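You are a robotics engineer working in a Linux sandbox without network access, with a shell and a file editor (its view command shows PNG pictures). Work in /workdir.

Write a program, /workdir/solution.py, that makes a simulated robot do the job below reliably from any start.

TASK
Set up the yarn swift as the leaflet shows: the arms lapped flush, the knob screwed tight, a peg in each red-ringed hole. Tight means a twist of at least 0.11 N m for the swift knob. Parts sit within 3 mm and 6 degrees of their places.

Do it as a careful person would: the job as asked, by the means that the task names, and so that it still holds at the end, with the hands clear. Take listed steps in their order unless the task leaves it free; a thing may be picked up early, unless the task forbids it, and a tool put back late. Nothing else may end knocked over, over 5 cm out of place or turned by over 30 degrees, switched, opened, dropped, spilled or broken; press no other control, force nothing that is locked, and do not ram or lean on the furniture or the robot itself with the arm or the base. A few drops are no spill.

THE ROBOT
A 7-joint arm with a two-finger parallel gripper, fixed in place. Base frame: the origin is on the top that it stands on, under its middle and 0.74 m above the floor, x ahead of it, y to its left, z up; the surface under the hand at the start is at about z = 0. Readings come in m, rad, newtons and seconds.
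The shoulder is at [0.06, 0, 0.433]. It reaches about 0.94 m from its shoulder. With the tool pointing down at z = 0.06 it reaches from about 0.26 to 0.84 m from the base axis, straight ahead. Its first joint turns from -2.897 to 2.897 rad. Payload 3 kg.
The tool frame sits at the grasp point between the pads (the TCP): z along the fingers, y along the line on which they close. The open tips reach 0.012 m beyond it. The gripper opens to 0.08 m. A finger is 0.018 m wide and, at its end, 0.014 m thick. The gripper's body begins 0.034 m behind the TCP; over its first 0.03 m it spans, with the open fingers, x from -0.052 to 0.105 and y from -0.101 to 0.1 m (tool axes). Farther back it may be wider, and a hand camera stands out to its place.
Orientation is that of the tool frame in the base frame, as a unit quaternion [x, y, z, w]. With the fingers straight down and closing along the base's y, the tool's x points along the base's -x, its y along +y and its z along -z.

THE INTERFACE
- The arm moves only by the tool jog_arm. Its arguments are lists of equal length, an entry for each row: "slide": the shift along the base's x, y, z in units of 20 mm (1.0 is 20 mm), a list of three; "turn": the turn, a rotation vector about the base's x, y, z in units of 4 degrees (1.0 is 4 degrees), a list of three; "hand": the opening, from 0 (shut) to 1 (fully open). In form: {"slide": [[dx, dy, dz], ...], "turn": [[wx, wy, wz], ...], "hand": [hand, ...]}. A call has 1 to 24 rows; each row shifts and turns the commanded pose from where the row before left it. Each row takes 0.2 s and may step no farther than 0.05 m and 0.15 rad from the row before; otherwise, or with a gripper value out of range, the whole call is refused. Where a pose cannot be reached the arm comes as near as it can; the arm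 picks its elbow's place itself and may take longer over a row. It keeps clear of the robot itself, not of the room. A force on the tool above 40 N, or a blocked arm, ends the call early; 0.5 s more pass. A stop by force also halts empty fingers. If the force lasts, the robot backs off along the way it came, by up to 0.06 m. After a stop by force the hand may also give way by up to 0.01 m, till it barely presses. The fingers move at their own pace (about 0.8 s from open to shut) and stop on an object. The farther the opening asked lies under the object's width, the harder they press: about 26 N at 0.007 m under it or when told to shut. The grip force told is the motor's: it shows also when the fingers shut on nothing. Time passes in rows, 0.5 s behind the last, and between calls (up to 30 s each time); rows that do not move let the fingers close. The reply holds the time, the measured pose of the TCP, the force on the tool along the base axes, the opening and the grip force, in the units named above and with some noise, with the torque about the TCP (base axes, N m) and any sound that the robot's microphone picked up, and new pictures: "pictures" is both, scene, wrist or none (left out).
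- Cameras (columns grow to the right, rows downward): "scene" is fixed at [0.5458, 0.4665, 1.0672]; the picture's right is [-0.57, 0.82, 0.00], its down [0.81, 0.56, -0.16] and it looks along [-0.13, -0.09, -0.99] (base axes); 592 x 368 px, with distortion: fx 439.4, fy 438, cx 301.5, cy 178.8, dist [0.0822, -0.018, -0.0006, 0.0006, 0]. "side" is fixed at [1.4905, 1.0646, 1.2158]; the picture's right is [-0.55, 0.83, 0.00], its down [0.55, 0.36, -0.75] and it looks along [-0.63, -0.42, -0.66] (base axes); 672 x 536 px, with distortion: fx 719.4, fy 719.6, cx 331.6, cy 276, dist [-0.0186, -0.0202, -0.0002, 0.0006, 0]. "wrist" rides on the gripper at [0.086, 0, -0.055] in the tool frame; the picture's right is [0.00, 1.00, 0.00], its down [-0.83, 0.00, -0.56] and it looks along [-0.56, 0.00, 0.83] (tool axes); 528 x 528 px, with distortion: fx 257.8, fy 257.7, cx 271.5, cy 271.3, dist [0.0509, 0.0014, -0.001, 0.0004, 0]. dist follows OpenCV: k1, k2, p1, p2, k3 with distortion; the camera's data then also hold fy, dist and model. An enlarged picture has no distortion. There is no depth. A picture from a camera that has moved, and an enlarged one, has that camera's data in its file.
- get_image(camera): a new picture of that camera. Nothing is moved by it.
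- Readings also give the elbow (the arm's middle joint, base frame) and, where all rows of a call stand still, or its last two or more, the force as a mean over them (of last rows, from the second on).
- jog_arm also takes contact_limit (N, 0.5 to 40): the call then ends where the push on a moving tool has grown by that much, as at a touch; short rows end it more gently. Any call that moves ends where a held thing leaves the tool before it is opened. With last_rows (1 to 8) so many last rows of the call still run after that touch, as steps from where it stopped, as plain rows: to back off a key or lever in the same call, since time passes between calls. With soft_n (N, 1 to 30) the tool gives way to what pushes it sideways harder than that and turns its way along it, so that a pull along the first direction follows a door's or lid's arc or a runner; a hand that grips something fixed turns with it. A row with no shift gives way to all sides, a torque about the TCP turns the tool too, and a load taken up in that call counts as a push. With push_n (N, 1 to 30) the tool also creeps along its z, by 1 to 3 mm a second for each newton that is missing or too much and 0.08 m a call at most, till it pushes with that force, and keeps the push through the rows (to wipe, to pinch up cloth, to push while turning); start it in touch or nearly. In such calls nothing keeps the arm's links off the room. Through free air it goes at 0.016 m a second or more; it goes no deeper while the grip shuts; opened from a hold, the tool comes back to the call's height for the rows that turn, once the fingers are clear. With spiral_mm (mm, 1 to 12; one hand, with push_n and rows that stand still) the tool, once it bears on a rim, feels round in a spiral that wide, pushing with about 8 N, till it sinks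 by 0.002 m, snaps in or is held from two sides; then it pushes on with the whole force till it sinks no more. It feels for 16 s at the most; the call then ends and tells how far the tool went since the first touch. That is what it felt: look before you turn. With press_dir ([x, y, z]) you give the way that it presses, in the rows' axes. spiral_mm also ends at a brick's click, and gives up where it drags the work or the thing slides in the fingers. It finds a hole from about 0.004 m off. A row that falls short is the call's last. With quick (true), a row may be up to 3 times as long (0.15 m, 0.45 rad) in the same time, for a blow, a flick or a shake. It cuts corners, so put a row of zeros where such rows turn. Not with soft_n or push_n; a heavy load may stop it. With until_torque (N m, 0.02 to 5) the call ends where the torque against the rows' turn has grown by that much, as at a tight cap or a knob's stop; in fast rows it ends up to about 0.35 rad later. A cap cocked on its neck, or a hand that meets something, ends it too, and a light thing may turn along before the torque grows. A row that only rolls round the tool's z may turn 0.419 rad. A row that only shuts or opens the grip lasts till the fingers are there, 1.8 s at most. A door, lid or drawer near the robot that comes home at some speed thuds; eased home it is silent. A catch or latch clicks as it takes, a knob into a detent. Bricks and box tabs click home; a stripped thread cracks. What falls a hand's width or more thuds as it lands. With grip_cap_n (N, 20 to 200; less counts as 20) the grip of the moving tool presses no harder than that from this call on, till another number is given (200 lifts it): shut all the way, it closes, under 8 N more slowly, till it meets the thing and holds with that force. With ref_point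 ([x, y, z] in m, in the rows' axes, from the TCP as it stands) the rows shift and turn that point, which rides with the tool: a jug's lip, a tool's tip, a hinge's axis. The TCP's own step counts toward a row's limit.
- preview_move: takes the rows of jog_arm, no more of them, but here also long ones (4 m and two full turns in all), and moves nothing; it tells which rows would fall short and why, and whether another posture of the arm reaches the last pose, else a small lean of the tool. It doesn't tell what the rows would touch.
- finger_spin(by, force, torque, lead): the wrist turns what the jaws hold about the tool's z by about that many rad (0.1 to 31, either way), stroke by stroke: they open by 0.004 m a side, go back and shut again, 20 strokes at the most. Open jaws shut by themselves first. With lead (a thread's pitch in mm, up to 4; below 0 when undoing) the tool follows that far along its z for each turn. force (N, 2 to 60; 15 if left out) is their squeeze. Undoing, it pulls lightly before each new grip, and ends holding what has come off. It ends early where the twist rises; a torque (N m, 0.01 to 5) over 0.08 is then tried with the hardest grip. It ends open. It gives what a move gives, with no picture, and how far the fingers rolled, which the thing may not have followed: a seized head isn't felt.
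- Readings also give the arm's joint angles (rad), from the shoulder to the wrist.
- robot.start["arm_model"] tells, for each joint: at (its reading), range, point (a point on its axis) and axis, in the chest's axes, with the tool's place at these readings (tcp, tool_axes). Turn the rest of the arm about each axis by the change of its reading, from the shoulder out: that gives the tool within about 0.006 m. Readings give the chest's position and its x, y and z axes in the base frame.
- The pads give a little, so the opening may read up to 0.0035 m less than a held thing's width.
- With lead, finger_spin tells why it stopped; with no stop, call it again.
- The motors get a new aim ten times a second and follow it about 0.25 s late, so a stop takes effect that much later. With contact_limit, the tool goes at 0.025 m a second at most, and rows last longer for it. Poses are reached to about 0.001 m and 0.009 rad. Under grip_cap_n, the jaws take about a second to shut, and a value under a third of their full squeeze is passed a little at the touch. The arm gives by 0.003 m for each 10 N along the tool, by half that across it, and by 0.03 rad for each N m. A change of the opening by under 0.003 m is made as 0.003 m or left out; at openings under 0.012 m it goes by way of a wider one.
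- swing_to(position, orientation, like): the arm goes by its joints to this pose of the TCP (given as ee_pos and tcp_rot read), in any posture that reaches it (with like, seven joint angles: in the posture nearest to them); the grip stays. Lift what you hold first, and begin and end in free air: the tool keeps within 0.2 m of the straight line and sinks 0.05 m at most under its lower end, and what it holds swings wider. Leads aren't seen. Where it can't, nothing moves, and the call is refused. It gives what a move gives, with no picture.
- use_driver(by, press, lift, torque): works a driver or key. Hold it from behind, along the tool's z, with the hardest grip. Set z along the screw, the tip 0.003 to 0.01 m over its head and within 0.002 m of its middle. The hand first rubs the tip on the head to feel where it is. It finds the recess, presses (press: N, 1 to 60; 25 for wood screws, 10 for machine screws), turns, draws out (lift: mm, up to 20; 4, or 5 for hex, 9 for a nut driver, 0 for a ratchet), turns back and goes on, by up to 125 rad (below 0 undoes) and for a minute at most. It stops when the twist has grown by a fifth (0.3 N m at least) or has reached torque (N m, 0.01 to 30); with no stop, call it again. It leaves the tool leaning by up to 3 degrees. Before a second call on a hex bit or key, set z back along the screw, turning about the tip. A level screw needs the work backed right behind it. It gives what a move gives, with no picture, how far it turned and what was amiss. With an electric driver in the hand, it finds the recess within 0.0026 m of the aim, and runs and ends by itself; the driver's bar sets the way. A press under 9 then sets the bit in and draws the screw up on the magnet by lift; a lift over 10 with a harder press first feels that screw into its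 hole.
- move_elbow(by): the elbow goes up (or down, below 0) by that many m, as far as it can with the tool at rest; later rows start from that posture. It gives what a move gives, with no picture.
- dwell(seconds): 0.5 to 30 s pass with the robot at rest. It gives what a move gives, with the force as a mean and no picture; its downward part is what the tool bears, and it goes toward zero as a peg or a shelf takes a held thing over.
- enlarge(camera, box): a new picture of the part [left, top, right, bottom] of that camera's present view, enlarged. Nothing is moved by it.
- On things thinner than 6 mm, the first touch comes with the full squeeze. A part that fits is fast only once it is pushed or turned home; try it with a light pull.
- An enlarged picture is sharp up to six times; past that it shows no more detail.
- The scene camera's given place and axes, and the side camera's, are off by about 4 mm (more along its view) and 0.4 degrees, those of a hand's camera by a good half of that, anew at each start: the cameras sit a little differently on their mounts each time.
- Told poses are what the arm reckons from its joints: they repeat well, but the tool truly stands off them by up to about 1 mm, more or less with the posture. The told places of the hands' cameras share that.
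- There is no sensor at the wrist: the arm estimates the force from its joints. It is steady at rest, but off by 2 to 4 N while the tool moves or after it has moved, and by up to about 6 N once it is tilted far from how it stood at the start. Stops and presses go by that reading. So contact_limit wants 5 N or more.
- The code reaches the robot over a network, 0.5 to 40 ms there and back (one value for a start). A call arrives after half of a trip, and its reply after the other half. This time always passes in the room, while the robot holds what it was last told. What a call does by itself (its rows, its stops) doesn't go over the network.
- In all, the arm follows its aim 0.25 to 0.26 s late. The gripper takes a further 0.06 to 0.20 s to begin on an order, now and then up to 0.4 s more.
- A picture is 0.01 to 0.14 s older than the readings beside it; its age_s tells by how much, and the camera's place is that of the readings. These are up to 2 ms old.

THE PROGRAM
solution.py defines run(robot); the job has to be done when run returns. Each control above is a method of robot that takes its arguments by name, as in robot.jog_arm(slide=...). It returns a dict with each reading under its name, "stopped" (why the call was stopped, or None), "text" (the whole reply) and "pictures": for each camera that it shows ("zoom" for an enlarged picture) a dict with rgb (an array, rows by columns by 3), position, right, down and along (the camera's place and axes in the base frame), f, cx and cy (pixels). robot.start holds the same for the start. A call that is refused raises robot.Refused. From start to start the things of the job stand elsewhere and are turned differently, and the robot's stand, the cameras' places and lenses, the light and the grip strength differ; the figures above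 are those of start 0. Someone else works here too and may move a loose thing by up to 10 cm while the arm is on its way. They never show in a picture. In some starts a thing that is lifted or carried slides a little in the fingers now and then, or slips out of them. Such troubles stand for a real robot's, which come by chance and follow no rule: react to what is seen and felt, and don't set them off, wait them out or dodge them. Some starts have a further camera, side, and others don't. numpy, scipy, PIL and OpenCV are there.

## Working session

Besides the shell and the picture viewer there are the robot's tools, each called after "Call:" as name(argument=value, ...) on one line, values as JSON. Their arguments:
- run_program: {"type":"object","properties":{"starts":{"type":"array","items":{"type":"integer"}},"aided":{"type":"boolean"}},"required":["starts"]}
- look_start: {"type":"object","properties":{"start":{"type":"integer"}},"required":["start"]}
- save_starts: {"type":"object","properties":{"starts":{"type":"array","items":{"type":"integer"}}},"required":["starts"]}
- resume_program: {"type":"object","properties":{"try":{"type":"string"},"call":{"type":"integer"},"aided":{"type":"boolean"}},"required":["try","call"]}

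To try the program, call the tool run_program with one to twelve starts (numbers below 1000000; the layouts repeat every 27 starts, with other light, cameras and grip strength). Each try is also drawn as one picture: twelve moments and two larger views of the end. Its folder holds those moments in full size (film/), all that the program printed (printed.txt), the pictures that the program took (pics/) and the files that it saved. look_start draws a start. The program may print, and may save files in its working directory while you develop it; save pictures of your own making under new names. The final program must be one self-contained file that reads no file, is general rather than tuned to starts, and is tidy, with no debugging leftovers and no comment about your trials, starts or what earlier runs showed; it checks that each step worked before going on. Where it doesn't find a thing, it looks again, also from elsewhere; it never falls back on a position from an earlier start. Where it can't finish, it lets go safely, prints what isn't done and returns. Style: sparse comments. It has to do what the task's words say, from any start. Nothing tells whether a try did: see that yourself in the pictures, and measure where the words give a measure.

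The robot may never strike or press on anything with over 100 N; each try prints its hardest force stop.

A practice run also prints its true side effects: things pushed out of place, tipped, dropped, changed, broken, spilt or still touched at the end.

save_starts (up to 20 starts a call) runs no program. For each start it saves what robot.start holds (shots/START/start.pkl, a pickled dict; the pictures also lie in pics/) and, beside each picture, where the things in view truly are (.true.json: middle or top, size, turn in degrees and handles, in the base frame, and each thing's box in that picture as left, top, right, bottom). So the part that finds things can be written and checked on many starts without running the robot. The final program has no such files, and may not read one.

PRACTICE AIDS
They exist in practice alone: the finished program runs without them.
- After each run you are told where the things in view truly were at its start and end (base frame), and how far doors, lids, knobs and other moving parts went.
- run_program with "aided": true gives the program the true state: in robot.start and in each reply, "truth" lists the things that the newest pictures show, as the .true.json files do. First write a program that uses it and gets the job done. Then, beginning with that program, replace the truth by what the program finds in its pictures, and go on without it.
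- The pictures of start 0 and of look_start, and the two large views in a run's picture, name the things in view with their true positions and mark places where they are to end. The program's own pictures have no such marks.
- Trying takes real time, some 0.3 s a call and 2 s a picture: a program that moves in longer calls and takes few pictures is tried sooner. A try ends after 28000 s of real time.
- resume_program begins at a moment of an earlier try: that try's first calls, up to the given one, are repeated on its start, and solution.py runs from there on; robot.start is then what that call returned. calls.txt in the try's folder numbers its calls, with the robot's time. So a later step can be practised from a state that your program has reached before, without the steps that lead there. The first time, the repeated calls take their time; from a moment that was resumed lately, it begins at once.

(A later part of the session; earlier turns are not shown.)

```bash
cd /workdir/dev; cat dbg.py build.py st.py rp.py truth.py snap.py sub.py; ls ../runs | tail -30
```

```text
# ---- dev harness
import pickle as _pk, os as _os, time as _time, traceback as _tb, functools as _ft
np.set_printoptions(precision=4, suppress=True, linewidth=200)
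class _Rec:
    def __init__(s, robot):
        s.r=robot; s.start=robot.start; s.Refused=robot.Refused; s.n=0; s.f=open('log.pkl','wb'); s.put('start',{},robot.start); s.truth={}; s.t=0
    def put(s,name,kw,r):
        r=dict(r); r['pictures']={k:dict(v,rgb=cv2.imencode('.png',v['rgb'])[1]) for k,v in (r.get('pictures') or {}).items()}
        _pk.dump((name,kw,r),s.f); s.f.flush()
    def __getattr__(s,name):
        def call(**kw):
            r=getattr(s.r,name)(**kw); s.n+=1; s.put(name,kw,r); _note(s,name,kw,r); return r
        return call
def _note(s,name,kw,r):
    s.t=r.get('t',s.t)
    for t in r.get('truth') or []:
        o=s.truth.get(t['name'])
        if o and t['centre'][2]<.045 and t['name'] in('thrust ring','swift knob','swift foot') and length(np.subtract(o[0]['centre'],t['centre']))>.003 and o[0]['centre'][2]<.045: print(f'   #{s.n} MOVED',t['name'],o[0]['centre'],t['centre'])
    for n in set(t['name'] for t in r.get('truth') or []): s.truth[n]=[t for t in r['truth'] if t['name']==n]
    odd=[l for l in r['text'].split('\n') if 'reach' in l]
    if r.get('stopped') or odd or name=='finger_spin': print(f'   #{s.n} t{s.t} {name}',r.get('ee_pos'),'F',r.get('wrist_force'),'op',r.get('opening'),str(r.get('stopped'))[:90],[o[:120] for o in odd],r.get('fingers rolled',''),r.get('joint angles') if odd else '')
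_R=[None]; _D=[0]
_print=print
def print(*a):
    if type(_R[0]).__name__=='Replay': _print(*a)
    else:
        with open('log.txt','a') as f: _print(*a,file=f)
def _fr(f): return f'{np.round(f.p*1000,1)} y{np.degrees(bearing(f.R[:,0])):.1f} t{np.round(np.degrees(f.R[:2,2]),1)}'
def _trace(cls,name,after=None):
    old=getattr(cls,name)
    @_ft.wraps(old)
    def new(self,*a,**k):
        args=[x for x in a if isinstance(x,(str,float,int))]
        if not after: print(' '*_D[0]+f'> {name}{args} #{_R[0].n} t{_R[0].t}')
        _D[0]+=1
        try: r=old(self,*a,**k)
        finally: _D[0]-=1
        if after: print(' '*_D[0]+f'{name}{args} #{_R[0].n} ->',r if isinstance(r,(bool,np.bool_,float)) else '',after(self,*a))
        return r
    setattr(cls,name,new)
_fit=fit; _Q=[]; _F=[0]
def fit(views,shape,guess,*a,**k):
    r=_fit(views,shape,guess,*a,**k); _Q.append(round(float(r[1]),2))
    _F[0]=r[0]
    if 'HOOK' in globals(): HOOK(views,shape,guess,r)
    return r
def _q():
    q=list(_Q); _Q.clear(); return f'q{q}'
def _near(f,key):
    T=[t for n,l in _R[0].truth.items() if key.split()[-1] in n or key.split()[0] in n for t in l if 'lantern' not in n]
    if not T: return ''
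    t=min(T,key=lambda t:length((np.array(t['centre'])-f.p)[:2])); return f" truth {t['centre']} y{t['yaw']} t{t['tilt']}"
def _at(s,n): return (_fr(s.at[n])+_near(s.at[n],n) if n in s.at else 'none')+' '+_q()
for _n in ('survey','calibrate','pick','drag','put_down','insert','find','find_swift','tighten','release','turn_cross','overturn','inspect','look_again','clear_knob','mount','stand_down'): _trace(Job,_n)
_trace(Job,'survey',lambda s:''.join(f'\n    {n} {_fr(f)}' for n,f in s.at.items())+f'\n    fixtures {[(len(c),np.round(c.mean(0),2)) for c,m in s.bench.fixtures[2:]]} '+_q())
_trace(Job,'calibrate',lambda s:f'{s.hand.wrist_shift.p*1000} {Rotation.from_matrix(s.hand.wrist_shift.R).as_rotvec()} '+_at(s,'foot'))
_trace(Job,'plan_cross',lambda s:f'{np.degrees(s.angle):.0f}')
_trace(Job,'locate',lambda s,n:_at(s,n)+f' pose {s.hand.pose} q3 {s.hand.state["joint angles"][2]}')
_trace(Job,'measure_held',lambda s:f'{np.round(s.held.p*1000,1)} up {np.round(np.degrees(s.held.R[:2,2]),1)} '+_q()+f' pose {s.hand.pose} q3 {s.hand.state["joint angles"][2]}')
_trace(Job,'measure_foot',lambda s:_at(s,'foot'))
_trace(Job,'measure_cross',lambda s,n,*a:_at(s,n))
_trace(Job,'leave',lambda s,n:_q()+' fit '+_fr(_F[0]))
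_trace(Job,'identify',lambda s,n,g:(_fr(s.at[n])+f' up {s.at[n].R[:,2]}'+_near(s.at[n],n) if n in s.at else 'none')+f' q{max(_Q)}'+_q()[:0])
_trace(Job,'take_bearings',lambda s:f'scene {s.hand.scene_shift*1000} rack '+_at(s,'rack'))
_plan=Job.plan
def _pl(s,b,n):
    t=_time.process_time(); r=_plan(s,b,n)
    if b is s.bench: print(' '*_D[0]+f'plan {n} {r[0]:.1f} {grasps(KINDS[n],b.at[n])[r[1]]} cpu {_time.process_time()-t:.1f}')
    return r
Job.plan=_pl
_work=Job.work
def _wk(s):
    try: _work(s)
    except Exception as e:
        print(_tb.format_exc()[-600:]); _print(repr(e)[:200])
        for c in ('wrist','scene'): _R[0].get_image(camera=c)
        raise
Job.work=_wk
_run=run
def run(robot):
    _R[0]=robot if type(robot).__name__=='Replay' else _Rec(robot); t0=_time.process_time()
    try: _run(_R[0])
    except Exception as e:
        print(_tb.format_exc()[-700:]); _print(repr(e))
        for c in ('wrist','scene'): _R[0].get_image(camera=c)
        print([(t['name'],t['centre'],t['tilt']) for l in _R[0].truth.values() for t in l if 'lantern' not in t['name']])
    print('calls',_R[0].n,'t',_R[0].t,'cpu',round(_time.process_time()-t0))
import glob,sys
src=''.join(open(f).read() for f in sorted(glob.glob('/workdir/dev/src/*.py'))).rstrip('\n')+'\n'
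def load():
    g={}; open('/tmp/sol.py','w').write(src); exec(compile(src,'/tmp/sol.py','exec'),g); return g
if __name__=='__main__':
    extra=''.join(open('/workdir/dev/'+a).read() for a in sys.argv[1:])
    open('/workdir/solution.py','w').write(src+extra); print(src.count('\n'),'lines')
import sys,glob,re
for a in sys.argv[1:]:
  for d in sorted(glob.glob(f'/workdir/runs/{a}*')):
    try: T=open(d+'/log.txt').read().split('\n')
    except Exception: continue
    o=[]; cur=''
    for l in T:
        m=re.search(r"> (pick|find|find_swift|drag|put_down|look_again|overturn|inspect)\[(.*?)\] #(\d+)",l)
        if m and m[1]=='pick': cur=m[2].strip("'"); first=None; o.append(f'|{cur}#{m[3]}')
        elif m: o.append(f"{m[1]}({m[2].strip(chr(39))})#{m[3]}")
        m=re.search(r"measure_held\[\] #(\d+) -> (\w+) \[(.*?)\] up \[(.*?)\] q\[(.*?)\]",l)
        if m:
            n=len(m[5].split(','))
            if n>1 or m[2]=='False': o.append(f'SLID#{m[1]}{"" if m[2]=="True" else "!"}[{" ".join(m[3].split())};{m[4].split()[0]}]')
        m=re.search(r"#(\d+) MOVED (.*?) \[.*\] \[(.*)\]",l)
        if m and float(m[3].split(',')[2])<(.02 if 'foot' not in m[2] else 1): o.append(f'MOVED({m[2]})#{m[1]}')
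        m=re.search(r"#(\d+) t\S+ (\w+) (\[.*?\]).*left the tool",l)
        if m: o.append(f'DROP#{m[1]}{m[3]}')
        m=re.search(r"(locate|measure_foot|measure_cross|leave|identify)\[.*?\] #(\d+) -> False",l)
        if m: o.append(f'no-{m[1]}#{m[2]}')
        if 'out of reach' in l or 'cannot reach' in l: o.append('REACH'+l.split()[0])
        if l.startswith('<run_path>') or re.match(r'\w*Error',l) or l.startswith('calls') or l.startswith('Not done') or l.startswith('Trying'): o.append(l.replace('<run_path>.',''))
    print(d.split('/')[-1],' '.join(o)[:900])
"""replay: rp.py RUN [call numbers to draw...] ; draws last fit made after each given call"""
import sys,pickle,glob,os,numpy as np,cv2,importlib
sys.path.insert(0,'/workdir/dev')
def readlog(run):
    f=open(glob.glob(f'/workdir/runs/{run}*/log.pkl')[0],'rb'); L=[]
    while True:
        try: L.append(pickle.load(f))
        except Exception: return L
def dec(r): return dict(r,pictures={k:dict(v,rgb=cv2.imdecode(v['rgb'],1)) for k,v in r['pictures'].items()})
class End(BaseException): pass
class Replay:
    class Refused(Exception): pass
    def __init__(s,run,G,stop=None): s.L=readlog(run); s.start=dec(s.L[0][2]); s.n=0; s.t=0; s.truth={}; s.G=G; s.stop=stop
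    def __getattr__(s,name):
        def call(**kw):
            s.n+=1
            if s.n>=len(s.L) or (s.stop and s.n>s.stop) or s.L[s.n][0]!=name: print('replay ends at',s.n,name); raise End()
            r=dec(s.L[s.n][2]); s.G['_note'](s,name,kw,r); return r
        return call
def load(run=None):
    import build
    src=open(glob.glob(f'/workdir/runs/{run}*/solution.py')[0]).read() if run else build.src+open('/workdir/dev/dbg.py').read()
    open('/tmp/sol_rp.py','w').write(src); G={}; exec(compile(src,'/tmp/sol_rp.py','exec'),G); return G
def draw(G,v,shape,frame,size=528,tag=''):
    sc=size/v.rgb.shape[0]
    im=cv2.resize(np.uint8(255*(v.rgb[:,:,::-1]/255)**.7*(0.7+0.3*v.seen[...,None])),None,fx=sc,fy=sc,interpolation=cv2.INTER_CUBIC)
    for c,P,n in v.outline(shape,frame):
        u=v.project(frame(P)); q,ok=v.edges(frame(P),n,c,.001)
        for a,b,o in zip(u,q,ok):
            good=o and np.linalg.norm(a-b)<max(1,.0003*v.zoom(frame(P)))
            cv2.circle(im,tuple(((a+.5)*sc*16-8).astype(int)),16,(0,255,0) if good else (0,0,255),-1,cv2.LINE_AA,4)
    cv2.putText(im,tag,(4,16),0,.5,(0,255,255),1); return im[:,:size] if im.shape[1]>=size else np.pad(im,((0,0),(0,size-im.shape[1]),(0,0)))
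def grid(ims,out='/workdir/view/r.png',cols=3):
    ims=list(ims); cols=min(cols,len(ims))
    while len(ims)%cols: ims.append(ims[0]*0)
    cv2.imwrite(out,np.vstack([np.hstack(ims[k:k+cols]) for k in range(0,len(ims),cols)]))
if __name__=='__main__':
    run=sys.argv[1]; own=os.environ.get('OWN'); want=[int(a) for a in sys.argv[2:]]; G=load(run if own else None); R=Replay(run,G,max(want) if want else None); got={}
    def hook(views,shape,guess,r):
        if R.n in want and (R.n not in got or r[1]>=got[R.n][0]): got[R.n]=(r[1],[draw(G,v,shape,r[0],int(os.environ.get('S',440)),f'#{R.n} q{r[1]:.2f}') for v in views])
    G['HOOK']=hook
    try: G['run'](R)
    except End: pass
    if got: grid([i for k in sorted(got) for i in got[k][1]],cols=4)
import json,glob,pickle,numpy as np,build
G=build.load(); globals().update(G)
np.set_printoptions(precision=3,suppress=True,linewidth=190)
def things(s):
    T={}
    for f in glob.glob(f'/workdir/shots/{s}/pics/*.true.json'):
        for t in json.load(open(f))['things']: T[(t['name'],tuple(t['centre']))]=t
    return list(T.values())
def start(s): return pickle.load(open(f'/workdir/shots/{s}/start.pkl','rb'))
LAY=[0,1,2,3,4,5,6,34]+list(range(8,27))
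"""snap(run, n): Job of the current code, with the state that the run's own code had after call n (at next call)"""
import rp,pickle,os,io,contextlib,numpy as np,build
G=build.load(); globals().update(G)
np.set_printoptions(precision=3,suppress=True,linewidth=190)
def state(run,n):
    p=f'/tmp/snap_{run}_{n}.pkl'
    if not os.path.exists(p):
        O=rp.load(run); R=rp.Replay(run,O,n); jobs=[]; init=O['Job'].__init__
        def new(s,r): init(s,r); jobs.append(s)
        O['Job'].__init__=new; O['print']=lambda *a:0
        with contextlib.redirect_stdout(io.StringIO()):
            try: O['run'](R)
            except rp.End: pass
        j=jobs[0]; fr=lambda f:f and (f.p,f.R)
        pickle.dump(dict(start=R.start,at={k:fr(f) for k,f in j.at.items()},fix=j.bench.fixtures[2:],held=fr(j.held),holding=j.holding,built=j.built,angle=j.angle,spots=j.spots,state={k:v for k,v in j.hand.state.items() if k!='pictures'},shift=fr(j.hand.wrist_shift),scene=j.hand.scene_shift,tone=j.hand.tone,truth=R.truth),open(p,'wb'))
    return pickle.load(open(p,'rb'))
class Rb:
    def __init__(s,start): s.start=start
def snap(run,n):
    S=state(run,n); j=Job(Rb(S['start'])); j.at.update({k:Frame(*f) for k,f in S['at'].items()}); j.bench.fixtures+=S['fix']; j.held=S['held'] and Frame(*S['held'])
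    j.holding,j.built,j.angle,j.spots,j.hand.state,j.hand.wrist_shift,j.hand.scene_shift,j.hand.tone=S['holding'],S['built'],S['angle'],S['spots'],S['state'],Frame(*S['shift']),S['scene'],S['tone']
    j.racked=[p for p in PEGS if p in j.at and p not in j.built]; j.truth=S['truth']; return j
def why(j,pose,opening,skip):
    b=j.bench; out=[f'spare {b.chain.solve(pose[None])[1][0]:.2f}']; f=tool_frame(pose); boxes=HAND_BOXES+finger_boxes(opening)
    names=['stand','base']+[f'fix{k}' for k in range(len(b.fixtures)-2)]+[n for n in b.at if n not in skip]
    for n,(c,m) in zip(names,b.obstacles(skip)):
        l=f.inverse()(c); g=[length(l-np.clip(l,*x)).min()-m for x in boxes]
        if min(g)<.012: out.append(f'{n}:box{np.argmin(g)} {min(g)*1000:.0f}')
    return ' '.join(out)
def sub(p,a,b,n=1):
    p='/workdir/dev/src/'+p; s=open(p).read(); assert s.count(a)==n,(p,a,s.count(a)); open(p,'w').write(s.replace(a,b))
def between(p,a,b,new):
    p='/workdir/dev/src/'+p; s=open(p).read(); assert s.count(a)==1,(p,a,s.count(a)); i=s.index(a); j=s.index(b,i+len(a)) if b else len(s); open(p,'w').write(s[:i]+new+s[j:])
011_start4
012_start25
012_start4
013_start0
014_start0
015_start1
015_start2
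015_start3
015_start4
015_start5
015_start6
016_start1
017_start1
017_start2
017_start3
017_start4
017_start6
017_start8
018_start10
018_start11
018_start12
018_start13
018_start14
018_start15
018_start16
018_start17
018_start8
018_start9
019_start0
020_start0
```

```bash
cd /workdir/dev; python3 build.py dbg.py
```

```text
1628 lines
```

Call:
run_program(starts=[2,6], aided=true)

```text
start 2: the program ran to its end; ended at 772 s after 446 calls; force stops 0; side effects: none; picture: runs/021_start2/film.png
truly, at the start (base frame, m): swift foot middle [0.645, 0.045, 0.041], turned 77.0 degrees; thrust ring middle [0.469, -0.149, 0.005], turned 157.0 degrees; swift arm middle [0.691, -0.206, 0.009], turned 28.0 degrees; swift arm middle [0.778, -0.385, 0.009], turned -114.0 degrees; yarn peg middle [0.43, 0.065, 0.057], turned 135.0 degrees; yarn peg middle [0.398, 0.097, 0.057], turned 135.0 degrees; yarn peg middle [0.366, 0.129, 0.057], turned 135.0 degrees; yarn peg middle [0.334, 0.161, 0.057], turned 135.0 degrees; swift knob middle [0.492, -0.037, 0.014], turned -125.0 degrees; lantern cane middle [0.227, 0.326, 0.047], turned 135.0 degrees; lantern cane middle [0.254, 0.353, 0.047], turned 135.0 degrees; lantern cane middle [0.2, 0.299, 0.047], turned 135.0 degrees; lantern cane middle [0.281, 0.38, 0.047], turned 135.0 degrees; lantern cane middle [0.173, 0.272, 0.047], turned 135.0 degrees
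truly, at the end (base frame, m): swift foot middle [0.645, 0.045, 0.041], turned 76.0 degrees; thrust ring middle [0.645, 0.045, 0.045], turned -174.0 degrees; swift arm middle [0.645, 0.045, 0.058], turned 59.0 degrees; swift arm middle [0.645, 0.045, 0.058], turned -31.0 degrees; yarn peg middle [0.574, -0.076, 0.1], turned 65.0 degrees; yarn peg middle [0.716, 0.165, 0.1], turned 65.0 degrees; yarn peg middle [0.766, -0.027, 0.1], turned 155.0 degrees; yarn peg middle [0.525, 0.116, 0.1], turned 134.0 degrees; swift knob middle [0.645, 0.045, 0.082], turned -126.0 degrees

start 6: the program ran to its end; ended at 605 s after 332 calls; force stops 0; side effects: none; picture: runs/021_start6/film.png
truly, at the start (base frame, m): swift foot middle [0.564, 0.127, 0.041], turned -172.0 degrees; thrust ring middle [0.735, 0.036, 0.005], turned -151.0 degrees; swift arm middle [0.657, -0.177, 0.009], turned 80.0 degrees; swift arm middle [0.742, -0.364, 0.009], turned -146.0 degrees; yarn peg middle [0.43, 0.065, 0.057], turned 135.0 degrees; yarn peg middle [0.398, 0.097, 0.057], turned 135.0 degrees; yarn peg middle [0.366, 0.129, 0.057], turned 135.0 degrees; yarn peg middle [0.334, 0.161, 0.057], turned 135.0 degrees; swift knob middle [0.504, -0.079, 0.014], turned 176.0 degrees; lantern cane middle [0.227, 0.326, 0.047], turned 135.0 degrees; lantern cane middle [0.254, 0.353, 0.047], turned 135.0 degrees; lantern cane middle [0.2, 0.299, 0.047], turned 135.0 degrees; lantern cane middle [0.281, 0.38, 0.047], turned 135.0 degrees; lantern cane middle [0.173, 0.272, 0.047], turned 135.0 degrees; lantern cane middle [0.308, 0.407, 0.047], turned 135.0 degrees
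truly, at the end (base frame, m): swift foot middle [0.564, 0.127, 0.041], turned -172.0 degrees; thrust ring middle [0.564, 0.127, 0.045], turned -151.0 degrees; swift arm middle [0.563, 0.127, 0.058], turned 52.0 degrees; swift arm middle [0.563, 0.127, 0.058], turned -38.0 degrees; yarn peg middle [0.477, 0.016, 0.1], turned -134.0 degrees; yarn peg middle [0.649, 0.238, 0.1], turned -133.0 degrees; yarn peg middle [0.674, 0.041, 0.1], turned 136.0 degrees; yarn peg middle [0.452, 0.212, 0.1], turned 138.0 degrees; swift knob middle [0.564, 0.127, 0.082], turned -177.0 degrees; lantern cane middle [0.281, 0.38, 0.047], turned 135.0 degrees; lantern cane middle [0.308, 0.407, 0.047], turned 135.0 degrees; lantern cane middle [0.254, 0.353, 0.047], turned 135.0 degrees; lantern cane middle [0.227, 0.326, 0.047], turned 135.0 degrees; lantern cane middle [0.2, 0.299, 0.047], turned 135.0 degrees; lantern cane middle [0.173, 0.272, 0.047], turned 135.0 degrees
```

```bash
cd /workdir/dev; python3 st.py 021; cut -c1-230 ../runs/021_start2/log.txt | head -150
```

```text
021_start2 find(rack)#10 |ring#80 |lower arm#113 |upper arm#155 inspect(upper arm)#155 drag(upper arm)#165 no-locate#172 look_again(upper arm)#172 find(upper arm)#172 inspect(upper arm)#185 drag(upper arm)#189 find(upper arm)#209 |knob#269 |peg 1#303 |peg 2#336 |peg 3#371 |peg 4#407 calls 446 t 772.0 cpu 88
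021_start6 |ring#44 |lower arm#77 |upper arm#117 |knob#161 SLID#182[0. 0. 19.8;0.3] |peg 1#195 |peg 2#228 |peg 3#260 |peg 4#294 calls 332 t 605.1 cpu 58
  > survey[] #0 t0
   > find['rack'] #10 t9.9
 survey[] #40 ->  
    foot [640.  44.   0.] y0.0 t[0. 0.]
    lower arm [ 688. -200.    0.] y27.0 t[0. 0.]
    upper arm [ 776. -380.    0.] y66.0 t[0. 0.]
    ring [ 468. -144.    0.] y0.0 t[0. 0.]
    knob [488. -32.   0.] y0.0 t[0. 0.]
    rack [381.9 111.    0. ] y135.0 t[0. 0.]
    peg 1 [429.6  63.3   9. ] y135.0 t[0. 0.]
    peg 2 [397.8  95.1   9. ] y135.0 t[0. 0.]
    peg 3 [366.  126.9   9. ] y135.0 t[0. 0.]
    peg 4 [334.2 158.7   9. ] y135.0 t[0. 0.]
    fixtures [(316, array([ 0.35, -0.33,  0.12])), (567, array([0.11, 0.47, 0.06]))] q[0.83]
  > calibrate[] #40 t46.0
 calibrate[] #72 ->  [-0.8319  0.273  -3.0799] [-0.0008 -0.0013 -0.0008] [645.1  44.8   0. ] y1.0 t[0. 0.] truth [0.645, 0.045, 0.041] y77.0 t0 q[0.96]
take_bearings[] #80 ->  scene [2.5361 1.1971 0.    ] rack [381.8 112.7   0. ] y135.0 t[0. 0.] q[0.84, 0.9, 0.24, 0.55, 0.19, 0.24, 0.9, 0.21, 0.21]
> mount['ring'] #80 t93.2
 > pick['ring'] #80 t93.2
  plan ring 5.0 [ 0.4705 -0.1428  0.0136 -1.9199  0.    ] cpu 2.5
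  locate['ring'] #87 -> True [ 468.4 -150.4    0. ] y-16.7 t[0. 0.] truth [0.469, -0.149, 0.005] y157.0 t0 q[0.86] pose [ 0.4714 -0.1436  0.1038 -1.9234 -0.0033] q3 -0.012
  locate['ring'] #90 -> True [ 468.4 -150.     0. ] y-15.1 t[0. 0.] truth [0.469, -0.149, 0.005] y157.0 t0 q[0.96] pose [ 0.4681 -0.1506  0.043  -1.9162  0.0023] q3 0.003
 > insert[] #95 t121.0
  measure_held[] #102 -> True [ 0.4  0.1 13.2] up [-0.  -0.1] q[1.0] pose [ 0.6448  0.0437  0.1099 -1.3938 -0.0002] q3 0.014
  measure_foot[] #103 -> True [645.   44.6   0. ] y1.0 t[0. 0.] truth [0.645, 0.045, 0.041] y77.0 t0 q[0.94]
   #107 t133.7 jog_arm [0.6454, 0.0442, 0.0813] F [1.0, -0.5, 0.2] op 0.0392 stopped in row 7: the force on the tool changed by as much as was asked; the commanded pos []  
   #108 t136.1 jog_arm [0.6445, 0.0446, 0.0534] F [-0.3, -0.2, 1.0] op 0.0392 stopped in row 10: the force on the tool changed by as much as was asked; the commanded po []  
  > release[] #108 t136.1
 leave[] #113 -> True q[0.9] fit [644.8  44.7  40.5] y-0.5 t[ 1.2 -0.1]
plan_cross[] #113 ->  60
> clear_knob[] #113 t141.5
> mount['lower arm'] #113 t141.5
 > pick['lower arm'] #113 t141.5
  plan lower arm 1.7 [ 0.7199 -0.1838  0.0143  0.4712  0.    ] cpu 0.6
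  locate['lower arm'] #121 -> True [ 691.1 -206.5    0. ] y28.0 t[0. 0.] truth [0.691, -0.206, 0.009] y28.0 t0 q[0.98, 0.97, 0.5] pose [ 0.7203 -0.184   0.104   0.4725 -0.    ] q3 0.007
  locate['lower arm'] #125 -> True [ 691.2 -206.9    0. ] y28.0 t[0. 0.] truth [0.691, -0.206, 0.009] y28.0 t0 q[0.89, 0.94, 0.5] pose [ 0.7199 -0.1917  0.0451  0.4846 -0.    ] q3 0.01
 > insert[] #131 t177.5
  measure_held[] #139 -> True [32.   0.1 15.4] up [0.3 0.1] q[0.96] pose [ 0.6607  0.0728  0.1321  1.0455 -0.0069] q3 0.009
  measure_held[] #144 -> True [32.   0.1 15.4] up [0.3 0.1] q[0.97] pose [0.6614 0.0723 0.1115 1.0428 0.0037] q3 0.002
  measure_foot[] #145 -> True [645.   44.9   0. ] y1.0 t[0. 0.] truth [0.645, 0.045, 0.041] y77.0 t0 q[1.0]
   #149 t195.3 jog_arm [0.6605, 0.0727, 0.0643] F [2.0, -0.9, 0.9] op 0.0298 stopped in row 12: the force on the tool changed by as much as was asked; the commanded po []  
  > release[] #149 t195.3
 leave[] #155 -> True q[0.92] fit [644.3  44.6  49.1] y59.6 t[-0.4  0.4]
> mount['upper arm'] #155 t200.9
 > pick['upper arm'] #155 t200.9
  plan upper arm 1004.1 [ 0.792  -0.3487  0.0143  1.1519  0.    ] cpu 0.0
  > inspect['upper arm'] #155 t200.9
   locate['upper arm'] #165 -> True [ 777.7 -384.7    0. ] y66.3 t[0. 0.] truth [0.778, -0.385, 0.009] y-114.0 t180 q[0.61, 0.91, 0.91] pose [ 0.7656 -0.3721  0.1698  1.0517  0.0022] q3 -0.01
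  > turn_cross['upper arm'] #165 t211.0
   plan upper arm 1004.1 [ 0.7909 -0.3545  0.0143  1.1579  0.    ] cpu 0.0
  plan upper arm 1004.1 [ 0.7909 -0.3545  0.0143  1.1579  0.    ] cpu 0.0
  > drag['upper arm'] #165 t211.0
   locate['upper arm'] #172 -> False [ 777.7 -384.7    0. ] y66.3 t[0. 0.] truth [0.778, -0.385, 0.009] y-114.0 t180 q[0.79, 0.68, 0.68, 0.27, 0.22] pose [ 0.7821 -0.386   0.1219 -0.3486 -0.2968] q3 -0.005
   > look_again['upper arm'] #172 t231.9
    > find['upper arm'] #172 t231.9
     identify['upper arm'] #185 -> True [ 777.7 -385.2    0. ] y66.3 t[0. 0.] up [0. 0. 1.] truth [0.778, -0.385, 0.009] y-114.0 t180 q0.92
  plan upper arm 1004.2 [ 0.7909 -0.355   0.0143  1.1576  0.    ] cpu 0.0
  > inspect['upper arm'] #185 t249.6
   locate['upper arm'] #189 -> True [ 777.6 -384.8    0. ] y66.3 t[0. 0.] truth [0.778, -0.385, 0.009] y-114.0 t180 q[0.95, 0.98, 0.98] pose [ 0.763  -0.3773  0.17    1.5708  0.0014] q3 0.014
  > turn_cross['upper arm'] #189 t254.2
   plan upper arm 1004.2 [ 0.7909 -0.3546  0.0143  1.1575  0.    ] cpu 0.0
  plan upper arm 1004.2 [ 0.7909 -0.3546  0.0143  1.1575  0.    ] cpu 0.0
  > drag['upper arm'] #189 t254.2
   locate['upper arm'] #198 -> True [ 777.3 -385.2    0. ] y66.4 t[0. 0.] truth [0.778, -0.385, 0.009] y-114.0 t180 q[0.79, 0.68, 0.68] pose [ 0.7829 -0.3867  0.1217 -0.3516 -0.2976] q3 -0.005
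   locate['upper arm'] #202 -> True [ 777.4 -384.7    0. ] y66.6 t[0. 0.] truth [0.778, -0.385, 0.009] y-114.0 t180 q[0.6, 0.81, 0.81] pose [ 0.782  -0.3866  0.0625 -0.3516 -0.2976] q3 -0.003
   #206 t289.6 jog_arm [0.7821, -0.3866, 0.0316] F [2.6, -0.7, 3.1] op 0.0 stopped in row 10: the force on the tool changed by as much as was asked; the commanded po []  
   > find['upper arm'] #209 t298.2
    identify['upper arm'] #223 -> True [ 779.1 -276.7    0. ] y66.6 t[0. 0.] up [0. 0. 1.] truth [0.779, -0.276, 0.009] y-113.0 t180 q0.91
  plan upper arm 2.4 [ 0.766  -0.307   0.0143 -1.9792  0.    ] cpu 0.5
  locate['upper arm'] #233 -> True [ 779.2 -276.6    0. ] y66.5 t[0. 0.] truth [0.779, -0.276, 0.009] y-113.0 t180 q[0.96, 0.95, 0.95] pose [ 0.7656 -0.3069  0.1045 -1.9767  0.    ] q3 -0.024
  locate['upper arm'] #237 -> True [ 779.1 -276.7    0. ] y66.5 t[0. 0.] truth [0.779, -0.276, 0.009] y-113.0 t180 q[0.91, 0.96, 0.96] pose [ 0.7664 -0.3072  0.044  -1.9867  0.0006] q3 -0.03
 > insert[] #243 t345.6
  measure_held[] #252 -> True [31.8  0.  15.4] up [-0.1  0. ] q[0.97] pose [ 0.6736  0.0284  0.1305 -0.522  -0.0033] q3 -0.003
  measure_held[] #256 -> True [31.8  0.  15.4] up [-0.1  0. ] q[0.97] pose [ 0.6722  0.0285  0.111  -0.522   0.0039] q3 -0.003
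  measure_foot[] #257 -> True [645.5  44.8   0. ] y1.0 t[0. 0.] truth [0.645, 0.045, 0.041] y77.0 t0 q[1.0]
  measure_cross['lower arm'] #258 -> True [644.8  44.   48. ] y59.7 t[-2.2  1.4] truth [0.644, 0.045, 0.058] y60.0 t0 q[0.84]
   #262 t365.8 jog_arm [0.6725, 0.0289, 0.0723] F [3.2, -1.5, -1.3] op 0.0298 stopped in row 10: the force on the tool changed by as much as was asked; the commanded po []  
   #263 t367.1 jog_arm [0.6729, 0.029, 0.0639] F [1.7, 0.5, 2.8] op 0.0298 stopped in row 4: the force on the tool changed by as much as was asked; the commanded pos []  
  > release[] #263 t367.1
 leave[] #269 -> True q[0.98] fit [645.4  45.   48.8] y149.7 t[-0.  -0.3]
> pick['knob'] #269 t372.9
 plan knob 1.2 [ 0.4905 -0.0308  0.0203 -0.3491  0.    ] cpu 1.3
 locate['knob'] #276 -> True [492.5 -37.6   0. ] y-10.0 t[0. 0.] truth [0.492, -0.037, 0.014] y-125.0 t0 q[1.0] pose [ 0.4908 -0.031   0.1107 -0.352  -0.0036] q3 0.009
 locate['knob'] #279 -> True [492.5 -37.8   0. ] y-9.1 t[0. 0.] truth [0.492, -0.037, 0.014] y-125.0 t0 q[0.97] pose [ 0.4925 -0.0375  0.0509 -0.3517  0.0043] q3 0.005
> insert[] #284 t395.6
 measure_held[] #290 -> True [-0.2  0.2 19.7] up [ 0.1 -0.1] q[0.99] pose [ 0.6449  0.0451  0.1162 -0.3477  0.0043] q3 0.01
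 measure_foot[] #291 -> True [645.3  44.6   0. ] y1.0 t[0. 0.] truth [0.645, 0.045, 0.041] y77.0 t0 q[0.95]
   #295 t406.6 jog_arm [0.6451, 0.0449, 0.0956] F [1.9, -0.5, 1.2] op 0.0325 stopped in row 5: the force on the tool changed by as much as was asked; the commanded pos []  
> tighten[] #295 t406.6
   #296 t472.0 finger_spin [0.645, 0.0447, 0.0923] F [1.6, -0.5, 0.9] op 0.0505 None [] 17.628 
   #297 t536.4 finger_spin [0.6451, 0.0447, 0.0891] F [0.8, -1.0, 1.5] op 0.0507 None [] 15.708 
   #298 t572.0 finger_spin [0.6447, 0.0445, 0.0882] F [0.7, -0.2, 0.2] op 0.05 the twist at the wrist rose to the torque asked for [] 4.102 
  > release[] #298 t572.0
 leave[] #303 -> True q[0.98] fit [645.4  44.8  68.1] y-0.5 t[-0.   0.7]
> mount['peg 1', 'peg 2', 'peg 3', 'peg 4'] #303 t577.4
 > pick['peg 1'] #303 t577.4
  plan peg 1 6.0 [0.4296 0.0649 0.0783 2.2689 0.    ] cpu 2.5
  locate['peg 1'] #310 -> True [429.2  65.2   9. ] y135.0 t[0. 0.] truth [0.43, 0.065, 0.057] y135.0 t0 q[0.89, 0.89, 0.89, 0.87, 0.42, 0.42, 0.76, 0.49, 0.55] pose [ 0.4299  0.065   0.1688  2.268  -0.0036] q3 0.03
  locate['peg 1'] #313 -> True [429.1  65.3   9. ] y135.0 t[0. 0.] truth [0.43, 0.065, 0.057] y135.0 t0 q[0.92, 0.92, 0.92, 0.92, 0.41, 0.58, 0.92, 0.8, 0.43] pose [0.429  0.0648 0.1231 2.268  0.0037] q3 0.007
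 > insert[] #318 t605.5
  measure_held[] #325 -> True [ 0.3 -0.  69.2] up [-0.2  0.1] q[0.95] pose [ 0.5727 -0.0757  0.1541  1.04    0.001 ] q3 -0.009
  measure_cross['lower arm'] #327 -> True [644.4  45.   48.6] y59.5 t[-0.5  0.6] truth [0.645, 0.045, 0.058] y59.0 t0 q[0.99]
  > release[] #331 t617.9
 leave[] #336 -> True q[0.88] fit [573.2 -74.8  50.3] y59.4 t[0.2 0.2]
> mount['peg 2', 'peg 3', 'peg 4'] #336 t623.5
 > pick['peg 2'] #336 t623.5
  plan peg 2 6.1 [0.3973 0.0971 0.0783 2.2689 0.    ] cpu 2.5
  locate['peg 2'] #344 -> True [397.3  97.    9. ] y135.0 t[0. 0.] truth [0.398, 0.097, 0.057] y135.0 t0 q[0.9, 0.9, 0.9, 0.89, 0.43, 0.27, 0.74, 0.36, 0.37] pose [ 0.3977  0.0968  0.1686  2.268  -0.0017] q3 0.002
  locate['peg 2'] #347 -> True [397.   97.2   9. ] y135.0 t[0. 0.] truth [0.398, 0.097, 0.057] y135.0 t0 q[0.9, 0.9, 0.9, 0.9, 0.39, 0.91, 0.9, 0.9, 0.46] pose [ 0.3968  0.0966  0.1232  2.268  -0.0017] q3 0.01
 > insert[] #352 t650.6
  measure_held[] #361 -> True [ 0.8 -0.2 69.5] up [-0.5  0.3] q[0.95] pose [ 0.7158  0.1657  0.1543  1.0428 -0.001 ] q3 0.012
  measure_cross['lower arm'] #363 -> True [644.5  44.9  48.4] y59.4 t[-0.1 -0.3] truth [0.645, 0.045, 0.058] y59.0 t0 q[0.99]
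  > release[] #366 t664.8
 leave[] #371 -> True q[0.96] fit [716.  165.9  50.4] y59.5 t[0.1 0. ]
> mount['peg 3', 'peg 4'] #371 t670.8
 > pick['peg 3'] #371 t670.8
  plan peg 3 6.5 [0.3651 0.129  0.0783 2.2689 0.    ] cpu 2.9
  locate['peg 3'] #379 -> True [365.2 128.9   9. ] y134.9 t[0. 0.] truth [0.366, 0.129, 0.057] y135.0 t0 q[0.9, 0.9, 0.9, 0.9, 0.35, 0.9, 0.9, 0.3, 0.28] pose [ 0.3656  0.1291  0.1692  2.2725 -0.0073] q3 0.112
  locate['peg 3'] #382 -> True [365.3 129.    9. ] y134.9 t[0. 0.] truth [0.366, 0.129, 0.057] y135.0 t0 q[0.93, 0.93, 0.93, 0.93, 0.93, 0.93, 0.93, 0.29, 0.26] pose [ 0.3652  0.1287  0.1229  2.2635 -0.0009] q3 0.007
 > insert[] #387 t698.2
  measure_held[] #396 -> True [-0.1 -0.2 69.3] up [-0.1  0.3] q[0.95] pose [ 0.7665 -0.0255  0.1545  2.6075 -0.0068] q3 0.026
  measure_cross['upper arm'] #398 -> True [644.3  44.4  49.5] y149.5 t[ 0.1 -0. ] truth [0.644, 0.045, 0.058] y59.0 t0 q[0.99]
  > release[] #402 t714.0
 leave[] #407 -> True q[0.87] fit [764.  -26.8  50.1] y149.6 t[-0.   0.3]
> mount['peg 4'] #407 t719.4
 > pick['peg 4'] #407 t719.4
  plan peg 4 6.0 [0.3335 0.1609 0.0783 2.618  0.    ] cpu 3.2
  locate['peg 4'] #415 -> True [333.8 160.3   9. ] y138.9 t[0. 0.] truth [0.334, 0.161, 0.057] y135.0 t0 q[0.95, 0.93, 0.92, 0.95, 0.26, 0.16, 0.95, 0.22, 0.93] pose [ 0.3414  0.1651  0.1686  2.6158 -0.0005] q3 0.014
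  locate['peg 4'] #418 -> True [333.7 160.7   9. ] y140.9 t[0. 0.] truth [0.334, 0.161, 0.057] y135.0 t0 q[0.99, 0.99, 0.99, 0.99, 0.27, 0.13, 0.99, 0.99, 0.21] pose [0.334  0.1609 0.1229 2.6215 0.0015] q3 -0.023
 > insert[] #423 t746.7
  measure_held[] #431 -> True [-0.1 -0.3 70.2] up [-0.1  0.3] q[0.96] pose [ 0.5237  0.1158  0.1546  2.6133 -0.0063] q3 -0.002
  measure_cross['upper arm'] #433 -> True [644.5  44.4  49. ] y149.5 t[0.4 0.4] truth [0.645, 0.045, 0.058] y-31.0 t180 q[1.0]
  > release[] #437 t759.6
 leave[] #442 -> True q[0.86] fit [523.8 115.8  50.4] y149.5 t[-0.2  0.3]
> stand_down[] #442 t765.2
calls 446 t 772.0 cpu 88
```

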